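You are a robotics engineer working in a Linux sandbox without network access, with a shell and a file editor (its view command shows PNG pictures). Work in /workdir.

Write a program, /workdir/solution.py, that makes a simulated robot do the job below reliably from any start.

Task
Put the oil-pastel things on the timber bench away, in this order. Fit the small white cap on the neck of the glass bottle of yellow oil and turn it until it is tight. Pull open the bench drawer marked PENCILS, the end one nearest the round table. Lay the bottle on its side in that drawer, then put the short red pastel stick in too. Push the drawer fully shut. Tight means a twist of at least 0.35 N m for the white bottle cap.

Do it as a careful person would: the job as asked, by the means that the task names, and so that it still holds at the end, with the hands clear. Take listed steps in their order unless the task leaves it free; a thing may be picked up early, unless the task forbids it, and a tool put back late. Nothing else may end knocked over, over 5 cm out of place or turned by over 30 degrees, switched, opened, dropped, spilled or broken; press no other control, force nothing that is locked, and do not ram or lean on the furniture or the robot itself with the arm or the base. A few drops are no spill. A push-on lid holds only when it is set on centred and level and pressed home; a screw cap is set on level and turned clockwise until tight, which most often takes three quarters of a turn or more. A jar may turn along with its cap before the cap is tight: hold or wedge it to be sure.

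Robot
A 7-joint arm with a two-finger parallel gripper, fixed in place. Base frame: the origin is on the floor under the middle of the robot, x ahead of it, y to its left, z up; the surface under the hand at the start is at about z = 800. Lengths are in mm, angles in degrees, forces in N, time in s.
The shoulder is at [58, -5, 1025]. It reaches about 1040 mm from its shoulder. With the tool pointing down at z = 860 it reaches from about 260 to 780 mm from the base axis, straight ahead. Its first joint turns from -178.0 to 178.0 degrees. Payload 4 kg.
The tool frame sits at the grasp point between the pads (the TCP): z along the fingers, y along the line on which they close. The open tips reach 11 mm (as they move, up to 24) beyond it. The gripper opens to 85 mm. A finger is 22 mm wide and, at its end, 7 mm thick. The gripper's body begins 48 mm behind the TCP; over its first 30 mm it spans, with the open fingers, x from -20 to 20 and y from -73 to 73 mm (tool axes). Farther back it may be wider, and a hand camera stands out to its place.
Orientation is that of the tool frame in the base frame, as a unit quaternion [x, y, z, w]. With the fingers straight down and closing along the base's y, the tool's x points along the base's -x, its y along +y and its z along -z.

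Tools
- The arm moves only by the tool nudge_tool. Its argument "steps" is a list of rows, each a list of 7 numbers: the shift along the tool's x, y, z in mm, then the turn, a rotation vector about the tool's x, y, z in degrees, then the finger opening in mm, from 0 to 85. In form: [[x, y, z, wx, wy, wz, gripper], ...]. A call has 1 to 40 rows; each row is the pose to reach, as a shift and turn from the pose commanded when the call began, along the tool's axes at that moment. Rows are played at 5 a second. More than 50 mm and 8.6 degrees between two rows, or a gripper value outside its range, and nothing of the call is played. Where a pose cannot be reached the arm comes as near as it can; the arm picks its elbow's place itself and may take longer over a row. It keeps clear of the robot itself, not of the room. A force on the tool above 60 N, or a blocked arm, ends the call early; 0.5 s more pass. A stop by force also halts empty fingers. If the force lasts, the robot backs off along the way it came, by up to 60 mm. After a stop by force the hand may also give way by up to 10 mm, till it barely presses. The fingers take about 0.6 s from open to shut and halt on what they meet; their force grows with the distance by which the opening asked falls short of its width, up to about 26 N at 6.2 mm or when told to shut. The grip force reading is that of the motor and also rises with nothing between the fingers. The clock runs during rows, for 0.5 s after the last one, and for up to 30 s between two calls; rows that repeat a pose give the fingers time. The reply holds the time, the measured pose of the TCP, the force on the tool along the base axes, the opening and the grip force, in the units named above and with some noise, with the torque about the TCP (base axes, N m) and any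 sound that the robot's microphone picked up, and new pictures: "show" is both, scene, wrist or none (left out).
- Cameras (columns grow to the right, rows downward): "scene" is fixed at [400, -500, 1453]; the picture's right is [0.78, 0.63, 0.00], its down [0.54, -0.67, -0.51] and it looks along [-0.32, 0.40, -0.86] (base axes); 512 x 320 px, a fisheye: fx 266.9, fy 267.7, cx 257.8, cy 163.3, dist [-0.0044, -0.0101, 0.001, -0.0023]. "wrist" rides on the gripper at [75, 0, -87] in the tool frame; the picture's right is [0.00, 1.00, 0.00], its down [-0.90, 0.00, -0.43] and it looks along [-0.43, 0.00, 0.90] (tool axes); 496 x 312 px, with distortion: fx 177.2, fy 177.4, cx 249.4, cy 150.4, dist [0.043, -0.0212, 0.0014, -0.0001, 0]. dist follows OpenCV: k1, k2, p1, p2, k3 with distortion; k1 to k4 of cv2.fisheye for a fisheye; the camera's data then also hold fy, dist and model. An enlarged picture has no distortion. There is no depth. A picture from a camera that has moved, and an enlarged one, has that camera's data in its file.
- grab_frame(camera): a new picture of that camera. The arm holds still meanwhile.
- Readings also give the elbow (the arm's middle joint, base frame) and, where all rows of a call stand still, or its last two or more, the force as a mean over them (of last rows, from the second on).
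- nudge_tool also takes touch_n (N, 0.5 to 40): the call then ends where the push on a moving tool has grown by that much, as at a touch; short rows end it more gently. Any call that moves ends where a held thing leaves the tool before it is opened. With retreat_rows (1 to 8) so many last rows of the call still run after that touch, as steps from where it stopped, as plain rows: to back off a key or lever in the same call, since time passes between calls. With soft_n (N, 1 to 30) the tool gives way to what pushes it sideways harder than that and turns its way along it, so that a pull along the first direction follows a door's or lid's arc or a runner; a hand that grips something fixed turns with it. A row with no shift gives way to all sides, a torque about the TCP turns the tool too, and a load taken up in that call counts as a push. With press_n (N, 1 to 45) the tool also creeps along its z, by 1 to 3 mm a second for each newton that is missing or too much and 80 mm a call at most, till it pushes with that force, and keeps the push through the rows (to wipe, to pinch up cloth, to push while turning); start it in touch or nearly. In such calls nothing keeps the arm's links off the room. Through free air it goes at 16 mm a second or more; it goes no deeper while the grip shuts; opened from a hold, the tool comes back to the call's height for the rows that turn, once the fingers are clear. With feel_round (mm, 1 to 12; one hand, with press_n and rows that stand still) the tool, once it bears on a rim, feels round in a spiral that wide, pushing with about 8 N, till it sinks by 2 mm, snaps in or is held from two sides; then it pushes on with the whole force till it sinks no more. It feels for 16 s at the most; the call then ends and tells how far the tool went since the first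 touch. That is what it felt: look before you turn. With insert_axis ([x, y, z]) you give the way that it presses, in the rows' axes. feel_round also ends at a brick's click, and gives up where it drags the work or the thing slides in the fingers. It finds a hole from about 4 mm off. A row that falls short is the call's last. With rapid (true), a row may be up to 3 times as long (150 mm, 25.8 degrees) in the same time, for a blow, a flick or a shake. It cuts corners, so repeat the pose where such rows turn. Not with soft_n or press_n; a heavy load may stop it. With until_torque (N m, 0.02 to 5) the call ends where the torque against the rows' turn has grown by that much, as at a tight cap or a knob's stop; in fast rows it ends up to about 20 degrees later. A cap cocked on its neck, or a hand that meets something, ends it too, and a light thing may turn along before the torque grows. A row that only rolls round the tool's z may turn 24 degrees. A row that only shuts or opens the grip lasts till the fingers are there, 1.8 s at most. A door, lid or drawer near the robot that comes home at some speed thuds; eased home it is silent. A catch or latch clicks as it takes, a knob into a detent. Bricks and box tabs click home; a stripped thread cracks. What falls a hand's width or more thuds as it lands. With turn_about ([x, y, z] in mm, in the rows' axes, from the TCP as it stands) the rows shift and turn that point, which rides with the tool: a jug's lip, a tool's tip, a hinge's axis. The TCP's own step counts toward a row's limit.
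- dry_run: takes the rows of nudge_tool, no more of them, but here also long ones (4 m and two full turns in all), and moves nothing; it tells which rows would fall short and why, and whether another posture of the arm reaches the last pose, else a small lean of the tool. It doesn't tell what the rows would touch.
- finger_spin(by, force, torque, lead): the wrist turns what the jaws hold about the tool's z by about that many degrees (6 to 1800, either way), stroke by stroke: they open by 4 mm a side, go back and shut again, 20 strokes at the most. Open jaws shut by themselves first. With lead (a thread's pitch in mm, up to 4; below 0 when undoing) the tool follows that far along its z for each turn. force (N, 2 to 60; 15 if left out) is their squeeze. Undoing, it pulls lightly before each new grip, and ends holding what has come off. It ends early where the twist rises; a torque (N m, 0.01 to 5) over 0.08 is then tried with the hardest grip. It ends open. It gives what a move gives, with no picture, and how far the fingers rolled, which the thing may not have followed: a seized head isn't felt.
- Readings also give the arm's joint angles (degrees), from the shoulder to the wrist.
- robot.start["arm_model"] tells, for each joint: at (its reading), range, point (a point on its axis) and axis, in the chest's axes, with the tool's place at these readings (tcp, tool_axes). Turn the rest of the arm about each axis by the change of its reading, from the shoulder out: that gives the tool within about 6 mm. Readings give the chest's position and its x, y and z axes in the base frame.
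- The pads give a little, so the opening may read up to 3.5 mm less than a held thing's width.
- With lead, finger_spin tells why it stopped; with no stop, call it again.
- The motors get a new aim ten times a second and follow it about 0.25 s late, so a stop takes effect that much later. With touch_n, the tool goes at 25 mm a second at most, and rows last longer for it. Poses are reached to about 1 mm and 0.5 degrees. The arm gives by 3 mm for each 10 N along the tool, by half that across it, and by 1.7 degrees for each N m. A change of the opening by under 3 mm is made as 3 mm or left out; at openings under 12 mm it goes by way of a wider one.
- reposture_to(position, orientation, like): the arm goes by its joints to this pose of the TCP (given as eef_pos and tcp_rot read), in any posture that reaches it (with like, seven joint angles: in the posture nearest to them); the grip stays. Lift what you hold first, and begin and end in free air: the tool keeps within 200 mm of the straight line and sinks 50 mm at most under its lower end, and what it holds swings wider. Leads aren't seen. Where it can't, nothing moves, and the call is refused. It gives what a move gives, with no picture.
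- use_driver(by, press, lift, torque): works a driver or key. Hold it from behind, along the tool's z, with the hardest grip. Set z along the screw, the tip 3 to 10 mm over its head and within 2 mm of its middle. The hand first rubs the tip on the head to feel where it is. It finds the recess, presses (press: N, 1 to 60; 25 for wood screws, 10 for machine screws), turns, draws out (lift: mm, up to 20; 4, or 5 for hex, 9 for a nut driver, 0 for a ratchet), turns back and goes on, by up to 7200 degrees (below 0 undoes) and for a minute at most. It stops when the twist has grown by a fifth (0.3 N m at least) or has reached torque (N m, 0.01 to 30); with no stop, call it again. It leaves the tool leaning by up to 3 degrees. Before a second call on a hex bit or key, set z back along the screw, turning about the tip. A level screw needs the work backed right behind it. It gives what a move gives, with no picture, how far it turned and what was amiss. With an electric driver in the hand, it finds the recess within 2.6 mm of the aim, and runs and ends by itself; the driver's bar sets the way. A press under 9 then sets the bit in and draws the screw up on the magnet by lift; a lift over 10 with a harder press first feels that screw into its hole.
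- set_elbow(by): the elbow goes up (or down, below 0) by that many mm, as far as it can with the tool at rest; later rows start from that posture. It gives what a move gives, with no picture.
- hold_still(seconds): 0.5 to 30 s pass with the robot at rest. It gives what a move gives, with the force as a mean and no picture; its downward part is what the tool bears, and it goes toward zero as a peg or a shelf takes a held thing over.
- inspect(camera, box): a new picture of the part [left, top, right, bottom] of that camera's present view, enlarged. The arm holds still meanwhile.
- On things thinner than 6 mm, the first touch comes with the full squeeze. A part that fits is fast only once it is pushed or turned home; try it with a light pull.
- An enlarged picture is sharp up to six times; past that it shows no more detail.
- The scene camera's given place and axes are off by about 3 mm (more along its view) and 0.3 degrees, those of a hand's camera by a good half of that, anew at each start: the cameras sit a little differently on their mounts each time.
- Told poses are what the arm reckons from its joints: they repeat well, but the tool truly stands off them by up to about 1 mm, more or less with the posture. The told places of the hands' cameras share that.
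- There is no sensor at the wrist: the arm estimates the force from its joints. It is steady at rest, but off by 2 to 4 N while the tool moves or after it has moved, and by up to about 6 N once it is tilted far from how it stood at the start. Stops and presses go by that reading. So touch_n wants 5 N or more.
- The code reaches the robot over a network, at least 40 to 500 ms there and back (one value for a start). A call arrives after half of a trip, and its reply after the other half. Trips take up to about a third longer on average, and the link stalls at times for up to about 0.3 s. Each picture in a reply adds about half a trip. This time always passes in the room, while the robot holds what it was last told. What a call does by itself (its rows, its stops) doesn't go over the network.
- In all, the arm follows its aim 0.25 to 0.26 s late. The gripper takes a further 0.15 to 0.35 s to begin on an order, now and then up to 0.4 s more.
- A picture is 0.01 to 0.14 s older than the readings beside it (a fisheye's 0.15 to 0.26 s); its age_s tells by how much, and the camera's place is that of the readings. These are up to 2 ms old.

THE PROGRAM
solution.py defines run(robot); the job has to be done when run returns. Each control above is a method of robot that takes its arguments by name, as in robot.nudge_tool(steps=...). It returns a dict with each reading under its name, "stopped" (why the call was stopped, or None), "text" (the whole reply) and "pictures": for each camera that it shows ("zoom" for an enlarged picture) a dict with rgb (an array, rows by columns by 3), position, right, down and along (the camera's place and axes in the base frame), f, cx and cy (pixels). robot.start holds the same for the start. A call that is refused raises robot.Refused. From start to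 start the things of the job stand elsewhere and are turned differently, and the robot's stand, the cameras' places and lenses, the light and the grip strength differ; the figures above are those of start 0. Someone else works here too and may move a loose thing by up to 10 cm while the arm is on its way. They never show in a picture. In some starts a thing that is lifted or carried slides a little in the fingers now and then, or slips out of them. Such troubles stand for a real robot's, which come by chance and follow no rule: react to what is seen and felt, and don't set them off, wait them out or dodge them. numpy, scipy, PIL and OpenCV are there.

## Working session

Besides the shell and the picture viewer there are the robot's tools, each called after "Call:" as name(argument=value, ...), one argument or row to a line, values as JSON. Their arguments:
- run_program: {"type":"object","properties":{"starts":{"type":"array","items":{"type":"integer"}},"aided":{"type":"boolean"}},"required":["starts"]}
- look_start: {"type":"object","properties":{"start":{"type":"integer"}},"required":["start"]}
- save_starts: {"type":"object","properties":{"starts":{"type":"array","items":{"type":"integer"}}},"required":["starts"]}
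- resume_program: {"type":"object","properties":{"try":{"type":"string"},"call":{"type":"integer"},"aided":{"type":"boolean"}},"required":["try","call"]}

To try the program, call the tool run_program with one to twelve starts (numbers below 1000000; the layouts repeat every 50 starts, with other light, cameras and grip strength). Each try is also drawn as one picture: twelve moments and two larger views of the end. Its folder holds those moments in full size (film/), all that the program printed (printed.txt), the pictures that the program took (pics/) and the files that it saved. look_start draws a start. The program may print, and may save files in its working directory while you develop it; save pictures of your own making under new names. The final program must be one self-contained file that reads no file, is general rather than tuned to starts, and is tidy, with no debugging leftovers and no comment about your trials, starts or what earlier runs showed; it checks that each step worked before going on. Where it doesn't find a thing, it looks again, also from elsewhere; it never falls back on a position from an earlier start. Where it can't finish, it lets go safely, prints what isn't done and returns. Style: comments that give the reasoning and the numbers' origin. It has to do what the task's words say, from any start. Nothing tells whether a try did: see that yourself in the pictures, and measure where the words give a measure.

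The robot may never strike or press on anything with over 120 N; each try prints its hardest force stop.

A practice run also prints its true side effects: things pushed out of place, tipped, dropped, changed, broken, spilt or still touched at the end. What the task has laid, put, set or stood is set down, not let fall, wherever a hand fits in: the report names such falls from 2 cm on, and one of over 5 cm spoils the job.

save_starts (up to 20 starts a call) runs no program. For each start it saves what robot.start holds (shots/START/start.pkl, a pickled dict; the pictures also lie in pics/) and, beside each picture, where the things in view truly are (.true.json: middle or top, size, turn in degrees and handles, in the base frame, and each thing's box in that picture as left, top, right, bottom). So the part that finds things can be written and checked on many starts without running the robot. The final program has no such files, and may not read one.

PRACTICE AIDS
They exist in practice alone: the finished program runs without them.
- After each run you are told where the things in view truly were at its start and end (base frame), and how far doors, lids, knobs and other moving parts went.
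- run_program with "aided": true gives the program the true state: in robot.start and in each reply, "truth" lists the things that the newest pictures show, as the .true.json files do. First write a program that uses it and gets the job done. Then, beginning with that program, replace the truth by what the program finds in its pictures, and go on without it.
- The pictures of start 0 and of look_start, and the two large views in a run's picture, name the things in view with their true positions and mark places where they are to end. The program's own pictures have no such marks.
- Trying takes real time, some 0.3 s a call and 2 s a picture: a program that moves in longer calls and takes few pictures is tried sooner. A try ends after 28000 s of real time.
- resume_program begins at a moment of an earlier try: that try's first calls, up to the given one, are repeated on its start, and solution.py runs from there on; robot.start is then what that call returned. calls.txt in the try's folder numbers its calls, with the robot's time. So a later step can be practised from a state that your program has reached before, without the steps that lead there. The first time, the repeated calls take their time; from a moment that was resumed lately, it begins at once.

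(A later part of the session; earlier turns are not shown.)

```bash
cd /workdir; cat dev/parts/d_job.py | sed -n 1,330p; cat dev/build.sh; cat dev/parts/y_log.py
```

```text
# ---------------------------------------------------------------- the job

HOVER_Z = 1020.0                  # the finger tips pass 40 mm over the bottle
CAP_CARRY_Z = 995.0               # the held cap's rim passes 25 mm over the neck
BOTTLE_CARRY_Z = 896.0            # its foot swings 30 mm over the bench as it is tipped
NEAREST_SPOT = 480.0              # from the shoulder
LOW_GRIP_HEIGHT = 38.0            # held so low, the open bottle can't be tripped by its foot rubbing on the bench
LIFTING_REACH = 900.0             # at 990 the shoulder is too weak for the full bottle, so it is drawn in as it rises
UPRIGHT_REACH = {"bottle": 660.0, "cap": 700.0, "pastel": 700.0}      # with the hand upright over it
PULL = (190.0, 300.0)             # less leaves no room for bottle and hand; the runners end at 340
HALFWAY = 100.0                   # from here on the hand may stand steeply over the handle
HANDLE_OPENING = 36.0
FINGER_TIP, FINGER_HALF_WIDTH = 24.0, 11.0
STANDOFF = {"cap": 70.0, "pastel": 70.0, "bottle": 100.0}
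# Points of the bench frame to look at, and from how far round to the side.
VIEWPOINTS = [(250, -280, 0), (420, -230, 25), (160, -480, -25), (130, -130, -40), (300, -300, 50)]

# Nothing but friction keeps the bottle from turning along with its cap: the
# wrist torque shows 0.0116 N m for each newton on its foot, 4 of them its own.
# So 44 N on the cap hold it up to 0.55 N m, and beyond that it slips, which
# spares the thread.  The pads can't pass that much on; the palm can.
TIGHT = 0.35
RUN_DOWN_PRESS, TIGHTEN_PRESS = 10.0, 44.0
RUN_DOWN_TURN = 270.0             # the cap seats about 245 degrees after it is set on
PALM = 49.0                       # behind the TCP
NECK_PLAY = 1.5                   # how far off the neck's axis the cap still goes on


def pinch_pose(thing, heading, pitch, roll=0.0):
    """A grasp of a low thing: the lowest corner of the shut fingers ends
    2.5 mm over what the thing lies on, beside the thing's middle."""
    sin, cos = np.sin(np.radians(pitch)), np.cos(np.radians(pitch))
    position = at_height(thing.middle, thing.floor + 2.5 + FINGER_TIP * sin + FINGER_HALF_WIDTH * cos)
    return tool_pose(position - FINGER_HALF_WIDTH * cos * level(heading), heading, pitch, roll)


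class Job:
    def __init__(self, robot):
        self.hand = Hand(robot)
        self.planner = self.hand.planner
        self.eyes = Eyes(self.hand)
        self.bench = None             # the bench frame, once it is found
        self.things = {}              # where each was last seen
        self.pulled = 0.0             # how far the drawer is out
        self.capped = False
        self.setbacks = 0             # tries at the present step that didn't work
        self.moves = Counter()        # how often each thing was moved to make way for that step
        self.random = np.random.default_rng(0)

    # ---- what is where

    @property
    def inward(self):
        """The heading in which the drawer shuts."""
        return heading_of(self.bench[:3, 0])

    def reach(self, point):
        return apart(point, self.planner.shoulder)

    def bearing(self, point):
        return heading_of(point - self.planner.shoulder)

    def handle(self, pulled):
        return to_base(self.bench, (HANDLE_X - pulled, DRAWER_Y, HANDLE_Z))

    def drawer_parts(self, pulled):
        frame = self.bench @ make_pose((-pulled, DRAWER_Y, 0), np.eye(3))
        inner, low = FRONT_X + FRONT_THICKNESS, DRAWER_FLOOR_Z - 10
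        return [box(frame, (FRONT_X, -FRONT_HALF_WIDTH, low), (inner, FRONT_HALF_WIDTH, DRAWER_TOP_Z)),
                box(frame, (inner, -DRAWER_HALF_WIDTH - 14, low), (400, -DRAWER_HALF_WIDTH, 745)),
                box(frame, (inner, DRAWER_HALF_WIDTH, low), (400, DRAWER_HALF_WIDTH + 14, 745))]

    def obstacles(self, but=None, drawer=True):
        """The furniture, and all loose things but the one that is handled."""
        found = [box(self.bench, (0, -BENCH_LENGTH, 0), (BENCH_DEPTH, 0, BENCH_Z)),
                 box(self.bench, (CLUTTER_X, -BENCH_LENGTH, 0), (BENCH_DEPTH, CLUTTER_Y, 820)),      # canvases
                 box(self.bench, (530, -BENCH_LENGTH, 0), (BENCH_DEPTH, -460, 880)),     # boards
                 box(self.bench, (480, -BENCH_LENGTH, 0), (BENCH_DEPTH, -950, 1080)),    # paint bottles
                 box(self.bench, (-100, 230, 0), (2000, 2000, 900))]                     # chairs, round table
        if drawer and self.pulled > 0:
            found += self.drawer_parts(self.pulled)
        for name, thing in self.things.items():
            if name != but and (drawer or thing.on_top):
                found.append(rod(*thing.ends(), thing.radius + (8 if name == "bottle" else 0)))
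        return found

    def travel(self, posture):
        """Change posture high over the bench, where it doesn't matter what was moved on it."""
        if self.bench is None:
            below = box(np.eye(4), (-2000, -2000, 0), (2000, 2000, 900))
            obstacles = [below]
        else:
            obstacles = self.obstacles() + [box(self.bench, (0, -BENCH_LENGTH, 0), (BENCH_DEPTH, 0, 975))]
        self.hand.travel(posture, obstacles)

    def hover(self, pose, z=HOVER_Z):
        """A pose high over another, drawn toward the robot as far as the arm needs."""
        pose = raised_to(pose, max(z, pose[2, 3]))
        wrist = backed(pose, WRIST_BEHIND_TCP)[:3, 3] - self.planner.shoulder
        excess = np.hypot(*wrist[:2]) - np.sqrt(max((WRIST_REACH[1] - 25) ** 2 - wrist[2] ** 2, 0))
        return shifted(pose, -max(excess, 0) * level(heading_of(wrist)))

    def way_in(self, grasp, standoff):
        near = backed(grasp, standoff)
        return [self.hover(near), near, grasp]

    def way_out(self, pose, standoff):
        return self.way_in(pose, standoff)[::-1]

    def choose(self, plans, but=None, drawer=True):
        """The more setbacks there were, the less it keeps to the same plan."""
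        plans = [plan._replace(cost=plan.cost + self.random.uniform(0, 5 * self.setbacks)) for plan in plans]
        return self.planner.choose(plans, self.obstacles(but, drawer), self.hand.joints)

    def repeat(self, step):
        """Try a step until it tells that it is done."""
        self.setbacks, self.moves = 0, Counter()
        for _ in range(15):
            try:
                if step():
                    return
            except Slipped:
                self.let_go()
        raise Stuck("a step kept going wrong")

    # ---- looking

    def find_bench(self):
        """Look round from above, since the robot may stand at any side of the corner;
        then check the edges from over the top, where nothing but the ground lies beyond them."""
        views = []
        side = 1 if self.bearing(self.hand.position) > 0 else -1
        # True edges mostly score 0.6 to 0.8, but only 0.3 where a shadow splits the top or the ground has its
        # colour.  A low score is believed only after a look from more sides.
        for bearings, height, enough in (((60, 0, -60), 1200, 0.45), ((-90, -30, 30, 90), 1280, 0.3),
                                         ((120, 45, -45, -120), 1130, 0.15)):
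            for bearing in side * np.array(bearings):
                position = at_height(self.planner.shoulder + 460 * level(bearing), height)
                choice = self.planner.choose([Plan([tool_pose(position, bearing, 56)], 85.0)], [], self.hand.joints)
                if choice:
                    self.travel(choice[1])
                    views.append(self.eyes.view())
            self.bench = rough_bench(views)
            if self.bench is not None:
                self.bench, _ = fit_bench(views, self.bench)
                for x, y, swing in VIEWPOINTS[0], VIEWPOINTS[3]:
                    if self.look_from_above(to_base(self.bench, (x, y, BENCH_Z)), swing):
                        bench, score = fit_bench([self.eyes.view()], self.bench)
                        if score > enough:
                            self.bench = bench
                            return
            self.bench = None
        raise Stuck("the bench wasn't found")

    def look_from_above(self, target, side, height=480.0):
        """Put the camera over the near side of a point, with that point well above the fingers in its picture."""
        plans = []
        for slant, swing in itertools.product((20, 28, 36, 44, 12), (0, -15, 15)):
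            heading = self.bearing(target) + side + swing
            # The camera looks 25.5 degrees under the fingers' line; the point is to lie 14 over its axis.
            pose = tool_pose(np.zeros(3), heading, 90 - slant + 14 - 25.5)
            camera = target + height * (UP - np.tan(np.radians(slant)) * level(heading))
            pose = placed(pose, camera - pose[:3, :3] @ CAMERA_IN_TOOL)
            plans.append(Plan([pose], 85.0, 0.3 * abs(slant - 20) + 0.2 * abs(swing)))
        choice = self.choose(plans)
        if choice:
            self.travel(choice[1])
        return bool(choice)

    def guesses(self, name):
        """How and where a thing may lie.  One that slipped may have fallen over, or into the drawer."""
        usual = Thing(name, np.zeros(3), lying=name == "pastel", capped=self.capped)
        top = to_base(self.bench, [(x, y, BENCH_Z) for x in range(4, 640, 4) for y in range(-800, -3, 4)
                                   if x < CLUTTER_X + 20 or y > CLUTTER_Y - 20])
        found = [(usual.resting_on(BENCH_Z), top)]
        if self.pulled > 0:
            lying = usual._replace(lying=True)
            found.append((lying.resting_on(DRAWER_FLOOR_Z), self.drawer_spots(lying.radius, 60)))
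            if not usual.lying:
                found.append((lying.resting_on(BENCH_Z), top[::3]))
        return found

    def need(self, *names):
        """Search for those of the things whose place isn't known: from one
        viewpoint after another, first in whole pictures, then part by part."""
        viewpoints = list(VIEWPOINTS)
        if self.pulled > 0:
            viewpoints.insert(1, (-self.pulled / 2, DRAWER_Y, 0))
        for enlarged, (x, y, side) in itertools.product((False, True), viewpoints):
            target = to_base(self.bench, (x, y, BENCH_Z))
            if set(names) - set(self.things) and self.look_from_above(target, side):
                for centre in disc(target, 150, 150) if enlarged else [target]:
                    view = self.eyes.zoom(centre, 250) if enlarged else self.eyes.view()
                    for name in sorted(set(names) - set(self.things)):
                        thing = self.eyes.find(view, self.guesses(name))
                        if thing:
                            self.things[name] = thing
        if set(names) - set(self.things):
            raise Stuck("not found: " + ", ".join(sorted(set(names) - set(self.things))))

    def look_again(self, name, supposed):
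        """See a thing anew from where the hand is; gives how far it is from where it was supposed."""
        seen = self.eyes.find_again(self.things.pop(name))
        if seen is None:
            return np.inf
        self.things[name] = seen
        return supposed.change_to(seen)

    # ---- picking up and setting down

    def pick(self, name, choice, width):
        """Play a plan's first three poses and take hold of the thing.

        It is looked at again on the way, since someone may have moved it.  Gives it
        as it lay, or None, with the hand back up, if that didn't work.  From then on
        its place counts as unknown, so that it is searched for should it slip.
        """
        plan, posture = choice
        high, near, grasp = plan.poses[:3]
        planned = self.things[name]
        self.travel(posture)
        self.hand.grip(plan.opening)
        if self.look_again(name, planned) > 25:
            self.setbacks += name not in self.things
            return None
        near = planned.carry_along(near, self.things[name])
        self.hand.go(near)
        if self.look_again(name, planned) < 30:
            grasp = planned.carry_along(grasp, self.things[name])
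            near = backed(grasp, STANDOFF[name])
            self.hand.go(near, backed(grasp, 0.55 * STANDOFF[name]), speed=100)
            if self.look_again(name, self.things[name]) < 8 and not self.hand.feel(grasp, speed=25):
                self.hand.settle(grasp)
                if abs(self.hand.grip(0) - width) < 5:
                    self.hand.trail = [self.hand.pose]
                    return self.things.pop(name)
                self.hand.grip(plan.opening)
        self.hand.go(near, high)
        self.setbacks += 1
        return None

    def set_down(self, pose, opening):
        """Lower what is held until it bears, also if it slid in the fingers, and let go.
        A touch that comes early may be a flicker of the force reading, and is tried again, firmer."""
        for force in (6, 12):
            if not self.hand.feel(shifted(pose, -45 * UP), force, speed=12):
                raise Stuck("nothing was felt under the held thing")
            if self.hand.position[2] < pose[2, 3] + 5:
                break
        self.hand.grip(opening)

    def let_go(self):
        """Take what is still carried back the way it came and set it down; then clear off."""
        trail = self.hand.trail
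        opening = min(85, self.hand.width + 26)
        if trail and self.hand.grip(0) > 5:       # the fingers take a moment to shut on nothing
            self.hand.go(*trail[:0:-1], speed=120, within=8)
            if self.hand.width > 5:
                self.set_down(trail[0], opening)
        self.hand.grip(opening)
        self.hand.go(*self.way_out(self.hand.pose, 40)[1:], speed=120)

    def well_placed(self, thing):
        """Within the upright hand's reach, and off the bench's edges."""
        x, y, _ = to_local(self.bench, thing.middle)
        return NEAREST_SPOT - 40 < self.reach(thing.middle) < UPRIGHT_REACH[thing.name] and x > 40 and y < -40

    def free_spots(self, name):
        """Some places on the bench, with their costs, that the upright hand reaches: away
        from the edges and the other things, and not in the hand's way to those."""
        grid = [(x, y, BENCH_Z) for x in range(50, 460, 15) for y in range(-640, -49, 15) if x < 260 or y > -400]
        spots = to_base(self.bench, grid)
        reach = np.linalg.norm((spots - self.planner.shoulder)[:, :2], axis=1)
        way = np.linalg.norm(spots - at_height(self.things[name].middle, BENCH_Z), axis=1)
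        fit = (reach > NEAREST_SPOT) & (reach < UPRIGHT_REACH[name] - 12) & (way > 25 + 50 * self.moves[name])
        costs = (0.04 * np.abs(reach - 585) + 0.015 * way
                 + 0.12 * np.maximum(0, 100 - np.abs(grid)[:, :2].min(axis=1)))
        for other in self.things.values():
            if other.name != name and other.on_top:
                foot = at_height(other.middle, BENCH_Z)
                gap = np.linalg.norm(spots - foot, axis=1)
                fit &= gap > 95
                costs += 0.1 * np.maximum(0, 170 - gap)
                if name == "bottle" and other.name == "cap" and self.reach(foot) > UPRIGHT_REACH["cap"]:
                    costs += 0.15 * np.maximum(0, 200 - rod(at_height(self.planner.shoulder, BENCH_Z), foot, 0)(spots))
        chosen = []
        while fit.any() and len(chosen) < 10:
            best = np.argmin(np.where(fit, costs, np.inf))
            chosen.append((costs[best], spots[best]))
            fit &= np.linalg.norm(spots - spots[best], axis=1) > 40
        return chosen

    def moving_plans(self, name):
        """A thing is carried just over the bench, and higher only where something lies between."""
        thing = self.things[name]
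        foot = at_height(thing.middle, BENCH_Z)
        others = [other for other in self.things.values() if other.name != name and other.on_top]
        drag = max(0, self.reach(foot) - LIFTING_REACH) if name == "bottle" else 0
        plans, grasps = [], self.grasps(name, LOW_GRIP_HEIGHT)
        for cost, spot in self.free_spots(name):
            track = rod(foot, spot, thing.footprint + 12)
            crossed = {other.name for other in others if track(at_height(other.middle, BENCH_Z)) < other.footprint}
            if crossed and drag > 0:
                continue
            lift = 36.0 if crossed else 14.0
            for grasp, swing in itertools.product(grasps, (0, -30, 30)):
                begin = grasp.poses[0]
                change = wrapped(self.bearing(spot) - self.bearing(foot)) + swing
                rotation = turn("z", change)
                moved = thing._replace(middle=at_height(spot, thing.middle[2]), heading=thing.heading + change)
                end = make_pose(spot + rotation @ (begin[:3, 3] - foot), rotation @ begin[:3, :3])
                way_in, way_out = self.way_in(begin, STANDOFF[name]), self.way_out(end, STANDOFF[name])
                lifted, over = shifted(begin, lift * UP + drag * unit(spot - foot)), shifted(end, lift * UP)
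                arch = way_in[1::-1] + way_out[:0:-1] if "bottle" in crossed else []
                total = cost + grasp.cost + 0.05 * abs(swing) + 0.5 * lift + 5 * len(arch)
                plans.append(Plan([*way_in, lifted, *arch, over, *way_out], grasp.opening, total, (grasp.note, moved)))
        return plans

    def move_on_bench(self, choice):
        """Play a plan whose note holds a thing's width and the thing as it is to end; tells whether it was taken."""
        plan = choice[0]
        width, moved = plan.note
        if not self.pick(moved.name, choice, width):
            return False
        begin, lifted, *way, end, back, high = plan.poses[2:]
        self.hand.go(shifted(self.hand.pose, (lifted - begin)[:3, 3]), speed=60, within=8)
        self.hand.go(*way, speed=110, spin=25, within=8)
        self.set_down(end, plan.opening)
#!/bin/bash
cd /workdir/dev/parts
case $1 in
 dev) cat a_head.py b_plan.py c0_thing.py c1_eyes.py d_job.py y_log.py > /workdir/solution.py;;
 final) cat a_head.py b_plan.py c0_thing.py c1_eyes.py d_job.py > /workdir/solution.py;;
esac
python -m py_compile /workdir/solution.py; wc -l /workdir/solution.py


# ================= DEV: logging
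import sys, builtins, pickle, traceback
_f = open('log.txt', 'w')
def print(*a):
    builtins.print(*a, file=_f, flush=True)
    if str(a[0]).startswith(('Stopped', '!!', 'The hand')): builtins.print(*a)
JOB = [None]; TRUTH = {}; NPIC = [0]
NAMES = {"bottle": "linseed oil bottle", "cap": "white bottle cap", "pastel": "dark red pastel"}
class Log:
    def __init__(s, r): s.r = r; s.start = r.start; s.Refused = r.Refused; s.n = 0; s.d0 = 0
    def __getattr__(s, name):
        def call(**kw):
            st = []; f = sys._getframe(1)
            while f and f.f_code.co_name not in ('repeat', 'run', '_run'): st.append(f.f_code.co_name); f = f.f_back
            try: o = getattr(s.r, name)(**kw)
            except s.Refused as e: print('REFUSED', name, e); raise
            s.n += 1
            where = '<'.join(x for x in st if x not in ('play', 'move', '<genexpr>', 'logged'))
            if 'eef_pos' in o:
                extra = [p for p in o['text'].split('\n') if p.split(':')[0] not in ('time', 'eef_pos', 'tcp_rot', 'force', 'moment', 'grip_width', 'grasp_force', 'joint angles', 'elbow', 'chest position', 'chest axes', "joints allow a turn about the tool's z of", 'truth')]
                print(s.n, f"t{o['time']:.0f}", where, 'p', o['eef_pos'], 'F', o['force'], 'M', o['moment'], 'w', o['grip_width'], o['grasp_force'], 'j', [round(j) for j in o['joint angles']], '|'.join(extra)[:400])
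                if o['stopped'] and 'touch_n' not in kw: print('!! stop', s.n, where, o['stopped'])
            else:
                TRUTH.update({k['name']: k for k in o.get('truth') or []})
                j = JOB[0]; pic = dict(*o['pictures'].values()); pic['rgb'] = cv2.imencode('.jpg', pic['rgb'], [cv2.IMWRITE_JPEG_QUALITY, 97])[1]
                pickle.dump(dict(pic=pic, truth=dict(TRUTH), pose=j.hand.pose, width=j.hand.width, pulled=j.pulled, capped=j.capped, bench=j.bench, things={k: tuple(t) for k, t in j.things.items()}),
                            open(f'v{s.n:03d}_{[x for x in st if x != "logged"][1]}.pkl', 'wb'))
                print(s.n, 'PIC', where)
            return o
        return call
def _wrap(owner, name, show):
    inner = owner[name] if isinstance(owner, dict) else getattr(owner, name)
    def logged(*a, **k):
        r = inner(*a, **k); show(r, *a); return r
    if isinstance(owner, dict): owner[name] = logged
    else: setattr(owner, name, logged)
def _err(t):
    k = TRUTH.get(NAMES[t.name]); return '' if k is None else f"err {(t.middle - k['centre'])[:2]} tilt {k.get('tilt')}"
_wrap(Eyes, 'close_look', lambda r, s, t: print('  LOOK', t.name, r[0].middle, round(float(r[0].heading)), 'lying' * r[0].lying + 'INVERTED' * bool(r[0].inverted), f'score {r[1]:.2f} change {t.change_to(r[0]):.1f}', _err(r[0])))
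_wrap(Eyes, 'find_again', lambda r, s, t: (r is None or t.change_to(r) > 15) and print('!! again', t.name, t.middle, None if r is None else r.middle))
_wrap(Eyes, 'cap_and_neck', lambda r, s, c, b: print('  CAPNECK', r, 'from', c.middle, b.middle, [TRUTH.get(NAMES[n], {}).get('centre') for n in ('cap', 'bottle')]))
_wrap(Eyes, 'find_handle', lambda r, s, b, e: print('  HANDLE' if r is not None else '!! no handle', None if r is None else (r - e) @ b[:3, :3], JOB[0].pulled))
_wrap(globals(), 'fit_bench', lambda r, v, b: print('  BENCH', r[0][:2, 3], round(heading_of(r[0][:3, 0]), 1), round(r[1], 2)))
_wrap(Job, 'tighten_cap', lambda r, s: print('  TORQUE' if r >= TIGHT else '!! torque', round(r, 2)))
_wrap(Eyes, 'sag', lambda r, s, t, g: print('  SAG' if abs(r) < 7 else '!! sag', r, t.middle))
_wrap(Job, 'let_go', lambda r, s: print('!! let go', s.hand.robot.n))
_wrap(Job, 'pick', lambda r, s, n, c, w: r is None and print('!! pick failed', n, s.hand.robot.n))
_wrap(Job, 'set_cap_on', lambda r, s, h: r or print('!! cap not on', s.hand.robot.n))
_Job = Job
class Job(_Job):
    def __init__(s, r): JOB[0] = s; _Job.__init__(s, r)
_run = run
def run(robot):
    np.set_printoptions(precision=1, suppress=True)
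    _run(Log(robot))
```

```bash
cd /workdir; cat dev/parts/d_job.py | sed -n 330,761p
```

```text
        self.set_down(end, plan.opening)
        self.things[moved.name] = moved
        self.hand.go(back, speed=120)
        self.hand.go(high)
        return True

    def rearrange(self, name):
        """Move a thing to a better place.  Where there is no way, or that hasn't helped, another may be in the way."""
        wanted = self.things[name]
        done = self.moves if self.well_placed(wanted) else {**self.moves, name: 0}
        on_top = [thing for thing in self.things.values() if thing.on_top]
        on_top.sort(key=lambda thing: (done.get(thing.name, 0), apart(thing.middle, wanted.middle)))
        for thing in on_top:
            choice = self.choose(self.moving_plans(thing.name), but=thing.name)
            if choice:
                self.moves[thing.name] += self.move_on_bench(choice)
                return
        raise Stuck(f"the {name} is out of reach")

    def grasps(self, name, height=BOTTLE_GRIP_HEIGHT):
        """Ways to take a thing, each a plan of one pose with the width of a good hold.
        A standing bottle is taken at that height over its foot."""
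        thing = self.things[name]
        bearing = self.bearing(thing.middle)
        found = []
        if name == "bottle" and thing.lying:
            middle = thing.middle + (BOTTLE_GRIP_HEIGHT - thing.length / 2) * level(thing.heading)
            for lean in (0, 15, -15, 29, -29, 45, -45):
                pose = backed(tool_pose(middle, thing.heading, 90 + lean), 3)
                found.append(Plan([pose], 85.0, 0.1 * abs(lean), 2 * BOTTLE_RADIUS))
        elif name == "bottle":
            # From the side, so that a quarter turn lays it down with the hand above it.
            for pitch, swing in itertools.product((15, 22, 29), range(-75, 76, 15)):
                middle = at_height(thing.middle, thing.floor + height)
                pose = backed(tool_pose(middle, bearing + swing, pitch), 3)
                found.append(Plan([pose], 85.0, 0.06 * abs(swing) + 0.2 * abs(pitch - 22), 2 * BOTTLE_RADIUS))
        elif not thing.lying:
            for pitch, swing in itertools.product((80, 70, 60, 50, 40, 30), range(-90, 91, 30)):
                found.append(Plan([pinch_pose(thing, bearing + swing, pitch)], 60.0,
                                  0.15 * (90 - pitch) + 0.03 * abs(swing), 2 * CAP_RADIUS))
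        else:
            for pitch, quarter in itertools.product((80, 70, 60, 50, 40, 32, 25, 20), (0, 90, 180, 270)):
                by_ends = quarter % 180 > 0
                width = thing.length if by_ends else 2 * thing.radius
                # Fingers that close on a slim thing turn it straight; a stout one would stick by its corners.
                slim = name == "pastel" and not by_ends
                for skew in (0, -15, 15, -30, 30, -45, 45) if slim else (0, -8, 8):
                    heading = thing.heading + quarter + skew
                    swing = abs(wrapped(heading - bearing))
                    if swing < 100:
                        cost = 0.15 * (90 - pitch) + 0.02 * swing + 0.25 * abs(skew) + 6 * by_ends
                        opening = min(85.0, width + 30 + 0.8 * abs(skew))
                        # Wide apart, the finger tips reach some 6 mm less far than when shut.
                        pose = backed(pinch_pose(thing, heading, pitch), -5 if width > 50 else 0)
                        found.append(Plan([pose], opening, cost, width))
        return self.planner.sift(found, self.obstacles(name))

    # ---- step 1: the cap

    def capping_plans(self):
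        cap, bottle = self.things["cap"], self.things["bottle"]
        plans = []
        for roll, more in itertools.product(range(-180, 180, 20), (0, -60, -120)):
            grasp = pinch_pose(cap, self.bearing(cap.middle), 90, roll)
            over = placed(rolled(grasp, more), at_height(bottle.middle, CAP_CARRY_Z))
            poses = self.way_in(grasp, STANDOFF["cap"]) + [backed(grasp, 40), self.hover(grasp, CAP_CARRY_Z), over]
            for stroke in (180, 300):
                turns = [rolled(over, stroke * part / 3) for part in (1, 2, 3)]
                plans.append(Plan(poses + turns, 60.0, 0.02 * abs(more) + 0.04 * (300 - stroke), stroke))
        return plans

    def righting_plans(self):
        """Ways to move a fallen cap and tip it away from the hand, by 75 degrees; it topples the rest of a
        quarter turn.  That lays an inverted cap on its side, and the same once more stands it up."""
        cap = self.things["cap"]
        plans = []
        for plan in self.moving_plans("cap"):
            *way, over, end, _, _ = plan.poses
            grasp, (width, moved) = way[2], plan.note
            heading, pitch = heading_and_pitch(end)
            if width == 2 * CAP_RADIUS and pitch < 55:
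                end = tool_pose(end[:3, 3] + 10 * UP, heading, pitch + 75)
                tipped = Thing("cap", to_base(end, to_local(grasp, cap.middle)), heading + 180, not cap.lying)
                # A lying cap is to be met from the side of its top, so that had best face the robot.
                cost = (40 * (grasp[:3, 2] @ level(cap.heading) > 0) if cap.lying
                        else 0.15 * abs(wrapped(heading - self.bearing(moved.middle))))
                poses = [*way, raised_to(end, over[2, 3] + 10), *self.way_out(end, 40)]
                plans.append(Plan(poses, plan.opening, plan.cost + cost, (width, tipped.resting_on(BENCH_Z))))
        return plans

    def cap_bottle(self):
        self.need("bottle", "cap", "pastel")
        if not self.well_placed(self.things["bottle"]):
            self.rearrange("bottle")
            return False
        fallen = self.things["cap"].fallen
        choice = self.choose(self.righting_plans() if fallen else self.capping_plans(), but="cap")
        if choice is None:
            self.rearrange("cap")
            return False
        if fallen:
            self.move_on_bench(choice)
            self.setbacks += 1
            return False
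        cap = self.pick("cap", choice, 2 * CAP_RADIUS)
        if not cap:
            return False
        held = to_local(self.hand.pose, cap.middle)
        self.hand.go(*choice[0].poses[3:6])
        if self.look_again("bottle", self.things["bottle"]) > 25 or not self.set_cap_on(held):
            self.let_go()
            self.things["cap"] = cap
            self.setbacks += 1
            return False
        self.run_cap_down(choice[0].note)
        # The torque is read to about 0.06 N m, so a close result is followed by another go.
        torque = 0.0
        for margin in (0.08, 0.06, 0.03, 0, 0, 0):
            torque = max(torque, self.tighten_cap())
            if torque >= TIGHT + margin:
                break
        else:
            raise Stuck("the cap didn't get tight")
        self.capped = True
        self.things["bottle"] = self.things["bottle"]._replace(capped=True).resting_on(BENCH_Z)
        self.hand.go(raised_to(self.hand.pose, CAP_CARRY_Z), self.hover(self.hand.pose))
        return True

    def set_cap_on(self, held):
        """Lower the cap, which is held at that point of the tool frame, onto the neck; tells
        whether it went on.  Where it lands on the rim it is lifted and tried at the likeliest
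        place that is left: sliding it about would tip the bottle."""
        upright = tool_pose(np.zeros(3), heading_of(self.hand.pose[:3, 0]), 90)
        bottle = self.things["bottle"]
        above = at_height(bottle.middle, BENCH_Z + BOTTLE_HEIGHT + CAP_HEIGHT / 2 + 12)
        self.hand.go(placed(upright, above - upright[:3, :3] @ held))
        places = disc(np.zeros(3), 6, 0.5)
        fits = 1 / (1 + np.exp(4 * (np.linalg.norm(places[:, None] - places, axis=-1) - NECK_PLAY)))
        chance = (1 + np.sum(places ** 2, axis=1) / 4) ** -2.5
        for _ in range(10):
            cap, mouth = self.eyes.cap_and_neck(Thing("cap", to_base(self.hand.pose, held)), bottle)
            if cap is None or mouth is None:
                break
            held = to_local(self.hand.pose, cap)
            on_rim = mouth + CAP_HEIGHT / 2 * UP - upright[:3, :3] @ held
            aim = placed(upright, on_rim + places[np.argmax(fits @ chance)])
            self.hand.settle(shifted(aim, 5 * UP))
            touched = self.hand.feel(shifted(aim, -24 * UP), speed=12)
            landed = self.hand.position - on_rim
            if touched and landed[2] < -9:        # it sinks by 15 mm onto the thread
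                self.hand.trail = []
                return True
            chance *= 1 - 0.9 * fits[np.argmin(np.linalg.norm(places - at_height(landed, 0), axis=1))]
            self.hand.go(raised_to(self.hand.pose, on_rim[2] + 9))
        return False

    def run_cap_down(self, stroke):
        """Turn the cap between the pads till it seats; the bottle then turns along."""
        left = RUN_DOWN_TURN
        while True:
            self.hand.press(RUN_DOWN_PRESS)
            self.hand.twist(min(stroke, left), 45, press_n=RUN_DOWN_PRESS)
            self.hand.press(1, rows=8)
            pose = self.hand.pose
            self.hand.grip(85)
            left -= stroke
            if left <= 0:
                return
            self.hand.twist(-stroke, 70)
            self.hand.settle(rolled(pose, -stroke))
            self.hand.grip(0)

    def tighten_cap(self):
        """Press the palm on the cap and turn; gives the torque that was reached."""
        pose = self.hand.pose
        on_cap = tool_pose(at_height(pose[:3, 3], BENCH_Z + CAPPED_HEIGHT - PALM), heading_of(pose[:3, 0]), 90)
        self.hand.go(rolled(shifted(on_cap, 18 * UP), -65), speed=80)
        # The force readings have an offset, so the same steps are made in free air first.
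        idle = np.mean([self.hand.turn_step(4) for _ in range(4)], axis=0)
        self.hand.settle(placed(self.hand.pose, on_cap[:3, 3] + 12 * UP))
        if not self.hand.feel(shifted(self.hand.pose, -22 * UP), speed=15):
            raise Stuck("the cap wasn't felt on the bottle")
        # The arm sags outward as it presses, which would lever the bottle onto its
        # rim.  Giving way by 0.4 mm a newton takes that push off again.
        load, given, torques = idle, np.zeros(3), []
        for force, angle in [(16, 0), (24, 0), (32, 0), (39, 0), (TIGHTEN_PRESS, 0)] + [(TIGHTEN_PRESS, 4)] * 9:
            way = 0.4 * at_height(load - idle, 0)
            load = self.hand.turn_step(angle, way, press_n=force)
            given += way
            torques.append(load[2] - idle[2])
        self.hand.turn_step(0, -given, rows=14, press_n=1)
        self.hand.go(placed(self.hand.pose, on_cap[:3, 3] + 30 * UP), speed=60)
        return np.mean(torques[-5:])

    # ---- steps 2 and 5: the drawer

    def handle_choice(self, now, then):
        """A way to take the bar, between a finger above and one below it, and to
        slide the drawer from one opening to another."""
        out = -self.bench[:3, 0]
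        grasps = []
        for pitch, swing, roll in itertools.product((20, 30, 40, 50, 60, 68), (0, -15, 15, -30, 30), (-90, 90)):
            grasp = tool_pose(self.handle(now), self.inward, pitch, roll)
            # The bar lies in the pads' plane however the hand swings about its closing line.
            # It is held 11 mm from the tips, which so stay clear of the drawer's front.
            grasp = backed(make_pose(grasp[:3, 3], grasp[:3, :3] @ turn("y", swing)), 11)
            grasps.append(Plan([grasp], HANDLE_OPENING, 0.12 * abs(swing) + 0.15 * abs(pitch - 35)))
        plans = [plan._replace(poses=self.way_in(plan.poses[0], 60)
                               + self.way_out(shifted(plan.poses[0], (then - now) * out), 60), note=then)
                 for plan in self.planner.sift(grasps, self.drawer_parts(now))]
        return self.choose(plans, drawer=False)

    def longest_pull(self):
        """How far the drawer can come out, clear of the robot's own plate, and be shut again."""
        edge = np.linspace((FRONT_X, DRAWER_Y - FRONT_HALF_WIDTH, 720), (FRONT_X, DRAWER_Y + FRONT_HALF_WIDTH, 720), 34)
        for pull in np.arange(PULL[1], PULL[0] - 1, -10):
            if (PLATE(to_base(self.bench, edge - (pull, 0, 0))).min() > 18
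                    and self.handle_choice(HALFWAY, pull) and self.handle_choice(pull + 5, HALFWAY)):
                return pull
        raise Stuck("there is no room to open the drawer")

    def see_handle(self):
        """Gives the handle's place, or None.  While the drawer is untouched this near
        look corrects the bench frame; later it tells how far the drawer is out."""
        seen = self.eyes.find_handle(self.bench, self.handle(self.pulled))
        if seen is not None and self.pulled == 0:
            self.bench = shifted(self.bench, at_height(seen - self.handle(0), 0))
        elif seen is not None:
            self.pulled = (self.handle(0) - seen) @ self.bench[:3, 0]
        return seen

    def take_handle(self, goal):
        """Grip the handle so as to slide the drawer to the goal or, where no one grip
        does for all the way, to halfway.  Gives that opening, or None if it didn't work."""
        choice = self.handle_choice(self.pulled, goal)
        if choice is None and abs(self.pulled - HALFWAY) > 30:
            choice = self.handle_choice(self.pulled, HALFWAY)
        if choice is None:
            raise Stuck("the drawer's handle is out of reach")
        plan, posture = choice
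        high, near, grasp = plan.poses[:3]
        expected = self.handle(self.pulled)
        self.travel(posture)
        self.hand.opening = HANDLE_OPENING
        self.hand.go(near)
        seen = self.see_handle()
        if seen is None and self.setbacks >= 2:
            # The sun may bleach the front from all sides.  The bar is then felt for where this bench has it.
            seen = expected
        if seen is not None and apart(seen, expected) < 30:
            grasp = shifted(grasp, seen - expected)
            self.hand.go(backed(grasp, 40))
            if not self.hand.feel(grasp, speed=25) and abs(self.hand.grip(0) - HANDLE_WIDTH) < 5:
                return plan.note
            self.hand.grip(HANDLE_OPENING)
        self.hand.go(near, high)
        self.setbacks += 1
        return None

    def slide_drawer(self, goal):
        """Slide the drawer toward an opening, and look where it ends; tells whether it came up against a stop."""
        stop = self.take_handle(goal)
        if stop is None:
            return False
        inward, begin = self.bench[:3, 0], self.hand.pose
        end = shifted(begin, (self.pulled - stop) * inward)
        # The hand gives way to the runners.  The last bit home is eased, until the stop is felt.
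        self.hand.move(end if stop > 0 else shifted(end, -15 * inward), speed=100, soft_n=10)
        home = stop == 0 and self.hand.feel(shifted(end, 25 * inward), force=12, speed=5)
        self.pulled += (begin[:3, 3] - self.hand.position) @ inward
        self.hand.grip(HANDLE_OPENING)
        _, near, high = self.way_out(self.hand.pose, 60)
        self.hand.go(near)
        self.see_handle()
        self.hand.go(high)
        return home

    def open_drawer(self):
        pull = self.longest_pull()
        self.slide_drawer(pull)
        return self.pulled > pull - 15

    def shut_drawer(self):
        # Two looks at the handle from different sides may differ by some 6 mm.
        return self.slide_drawer(0.0) and self.pulled < 8

    # ---- steps 3 and 4: into the drawer

    def drawer_spots(self, margin, count=9):
        """Points on the floor of the drawer's open part."""
        front, side = FRONT_X + FRONT_THICKNESS - self.pulled, DRAWER_HALF_WIDTH - margin
        grid = itertools.product(np.linspace(front + margin, -margin, count),
                                 DRAWER_Y + np.linspace(-side, side, count + 2), [DRAWER_FLOOR_Z])
        return to_base(self.bench, list(grid))

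    def stays_where_it_fell(self, name, choice):
        """What has slipped into the drawer is taken again and put in its place, unless the hand can't get at it."""
        return not self.things[name].on_top and (choice is None or self.setbacks > 2)

    def laying_poses(self, lean):
        """Tool poses that have the bottle lying in the drawer, if the fingers lean that much toward its foot."""
        walls = self.obstacles("bottle")
        found = []
        for spot, swing in itertools.product(self.drawer_spots(48), range(0, 360, 30)):
            heading = self.inward + swing
            middle = spot + BOTTLE_RADIUS * UP
            # Balls for its foot, shoulder and cap; the rims at both ends stand out of theirs.
            heights = np.array([BOTTLE_RADIUS, 107, CAPPED_HEIGHT - CAP_RADIUS])
            axis = middle + np.outer(heights - BOTTLE_GRIP_HEIGHT, level(heading))
            gaps = distance_from(walls, axis) - (BOTTLE_RADIUS + 6, BOTTLE_RADIUS, CAP_RADIUS + 7)
            if gaps.min() > 10:
                # Along the drawer it doesn't roll when that is shut; at one side it leaves room for the pastel.
                # Room beyond its foot is for the case that it slides in the fingers on the way.
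                aside = abs(to_local(self.bench, middle)[1] - DRAWER_Y)
                spare = distance_from(walls, axis[0] - 35 * level(heading)) - BOTTLE_RADIUS
                cost = (0.1 * abs(wrapped(swing, 180)) + 0.15 * max(0, 65 - aside)
                        + 0.5 * max(0, 25 - gaps.min()) + 0.25 * max(0, 8 - spare))
                pose = backed(tool_pose(middle, heading, 90 + lean), 3)
                found.append(Plan([pose, raised_to(pose, BOTTLE_CARRY_Z)], 85.0, cost, heading))
        return self.planner.sift(found, walls)

    def bottle_plans(self):
        plans, lays = [], {}
        for grasp in self.grasps("bottle"):
            begin = grasp.poses[0]
            heading, pitch = heading_and_pitch(begin)
            tip = 0 if self.things["bottle"].lying else 90
            if pitch not in lays:
                lays[pitch] = self.laying_poses(pitch + tip - 90)[:30]
            for lay in lays[pitch]:
                end, over = lay.poses
                lifted = raised_to(begin, BOTTLE_CARRY_Z)
                short = wrapped(lay.note - heading)
                for change in (short, short - np.copysign(360, short)):
                    if abs(change) < 215:
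                        turning = [tool_pose(lifted[:3, 3] + part * (over[:3, 3] - lifted[:3, 3]),
                                             heading + part ** 2 * change, pitch + tip * np.sin(np.pi / 2 * part))
                                   for part in (0.25, 0.5, 0.75)]
                        high = self.hover(tool_pose(over[:3, 3], lay.note, 90))       # from here all of it shows
                        poses = self.way_in(begin, STANDOFF["bottle"]) + [lifted, *turning, over, end, over, high]
                        plans.append(Plan(poses, 85.0, grasp.cost + lay.cost + 0.02 * abs(change), lay.note))
        return plans

    def lay_bottle(self):
        """It is in once it has borne on the drawer's floor, still held at its full width."""
        self.need("bottle")
        choice = self.choose(self.bottle_plans(), but="bottle")
        if self.stays_where_it_fell("bottle", choice):
            return True
        if choice is None:
            self.rearrange("bottle")
            return False
        bottle = self.pick("bottle", choice, 2 * BOTTLE_RADIUS)
        if not bottle:
            return False
        *way, end, over, high = choice[0].poses[4:]
        gripped = self.hand.pose
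        for poses, speed in ([raised_to(gripped, BOTTLE_CARRY_Z)], 100), (way, 200):
            self.hand.go(*poses, speed=speed, within=8)
            # Held far above its centre of mass it would swing down, or its foot would meet the drawer's rim.
            if not bottle.lying and self.eyes.sag(bottle, gripped) > 10:
                raise Slipped()
        if self.hand.feel(shifted(end, 35 * UP), force=12, speed=25):
            raise Slipped()
        self.set_down(end, 85)
        heading = choice[0].note
        middle = backed(end, -3)[:3, 3] + (CAPPED_HEIGHT / 2 - BOTTLE_GRIP_HEIGHT) * level(heading)
        laid = Thing("bottle", middle, heading, lying=True, capped=True)
        self.hand.go(over, high)
        # It may roll a little, and the pastel is to go beside it.
        self.things["bottle"] = self.eyes.find_again(laid) or laid
        return True

    def pastel_plans(self):
        pastel = self.things["pastel"]
        obstacles = self.obstacles("pastel")
        plans = []
        for pitch in (90, 75, 60):
            ends = []
            for spot, heading in itertools.product(self.drawer_spots(38), self.inward + np.arange(0, 360, 30)):
                lying = pastel._replace(middle=spot + PASTEL_WIDTH / 2 * UP, heading=heading)
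                gap = distance_from(obstacles, np.linspace(*lying.ends(), 5)).min()
                if gap > 20:
                    pose = pinch_pose(lying, heading, pitch)
                    ends.append(Plan([pose, raised_to(pose, 870)], 36.0, 0.2 * max(0, 60 - gap), lying))
            ends = self.planner.sift(ends, obstacles)
            for heading, end in itertools.product((pastel.heading, pastel.heading + 180), ends[:130]):
                grasp = pinch_pose(pastel, heading, pitch)
                over = raised_to(end.poses[0], 870)
                poses = [*self.way_in(grasp, STANDOFF["pastel"]), raised_to(grasp, 860),
                         over, end.poses[0], over, self.hover(over)]
                change = abs(wrapped(end.note.heading - heading))
                plans.append(Plan(poses, 36.0, end.cost + 0.2 * (90 - pitch) + 0.02 * change, end.note))
        return plans

    def put_pastel(self):
        self.need("pastel")
        choice = self.choose(self.pastel_plans(), but="pastel")
        if self.stays_where_it_fell("pastel", choice):
            return True
        if choice is None:
            self.rearrange("pastel")
            return False
        if not self.pick("pastel", choice, PASTEL_WIDTH):
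            return False
        *way, end, over, high = choice[0].poses[3:]
        self.hand.go(*way, shifted(end, 15 * UP))
        self.set_down(end, 30)
        self.hand.go(shifted(end, 70 * UP))
        self.things["pastel"] = choice[0].note
        seen = self.look_again("pastel", choice[0].note) < 60
        self.hand.go(over, high)
        self.setbacks += not seen
        return seen


def run(robot):
    job = Job(robot)
    steps = [("capping the bottle", job.cap_bottle), ("opening the drawer", job.open_drawer),
             ("laying the bottle in the drawer", job.lay_bottle), ("putting the pastel in", job.put_pastel),
             ("shutting the drawer", job.shut_drawer)]
    try:
        job.find_bench()
        while steps:
            job.repeat(steps[0][1])
            steps.pop(0)
    except (Stuck, robot.Refused) as trouble:
        print(f"Stopped: {trouble}. Not done: {', '.join(name for name, _ in steps)}.")
        try:
            job.let_go()
        except (Stuck, Slipped, robot.Refused):
            print("The hand couldn't be taken clear.")
```

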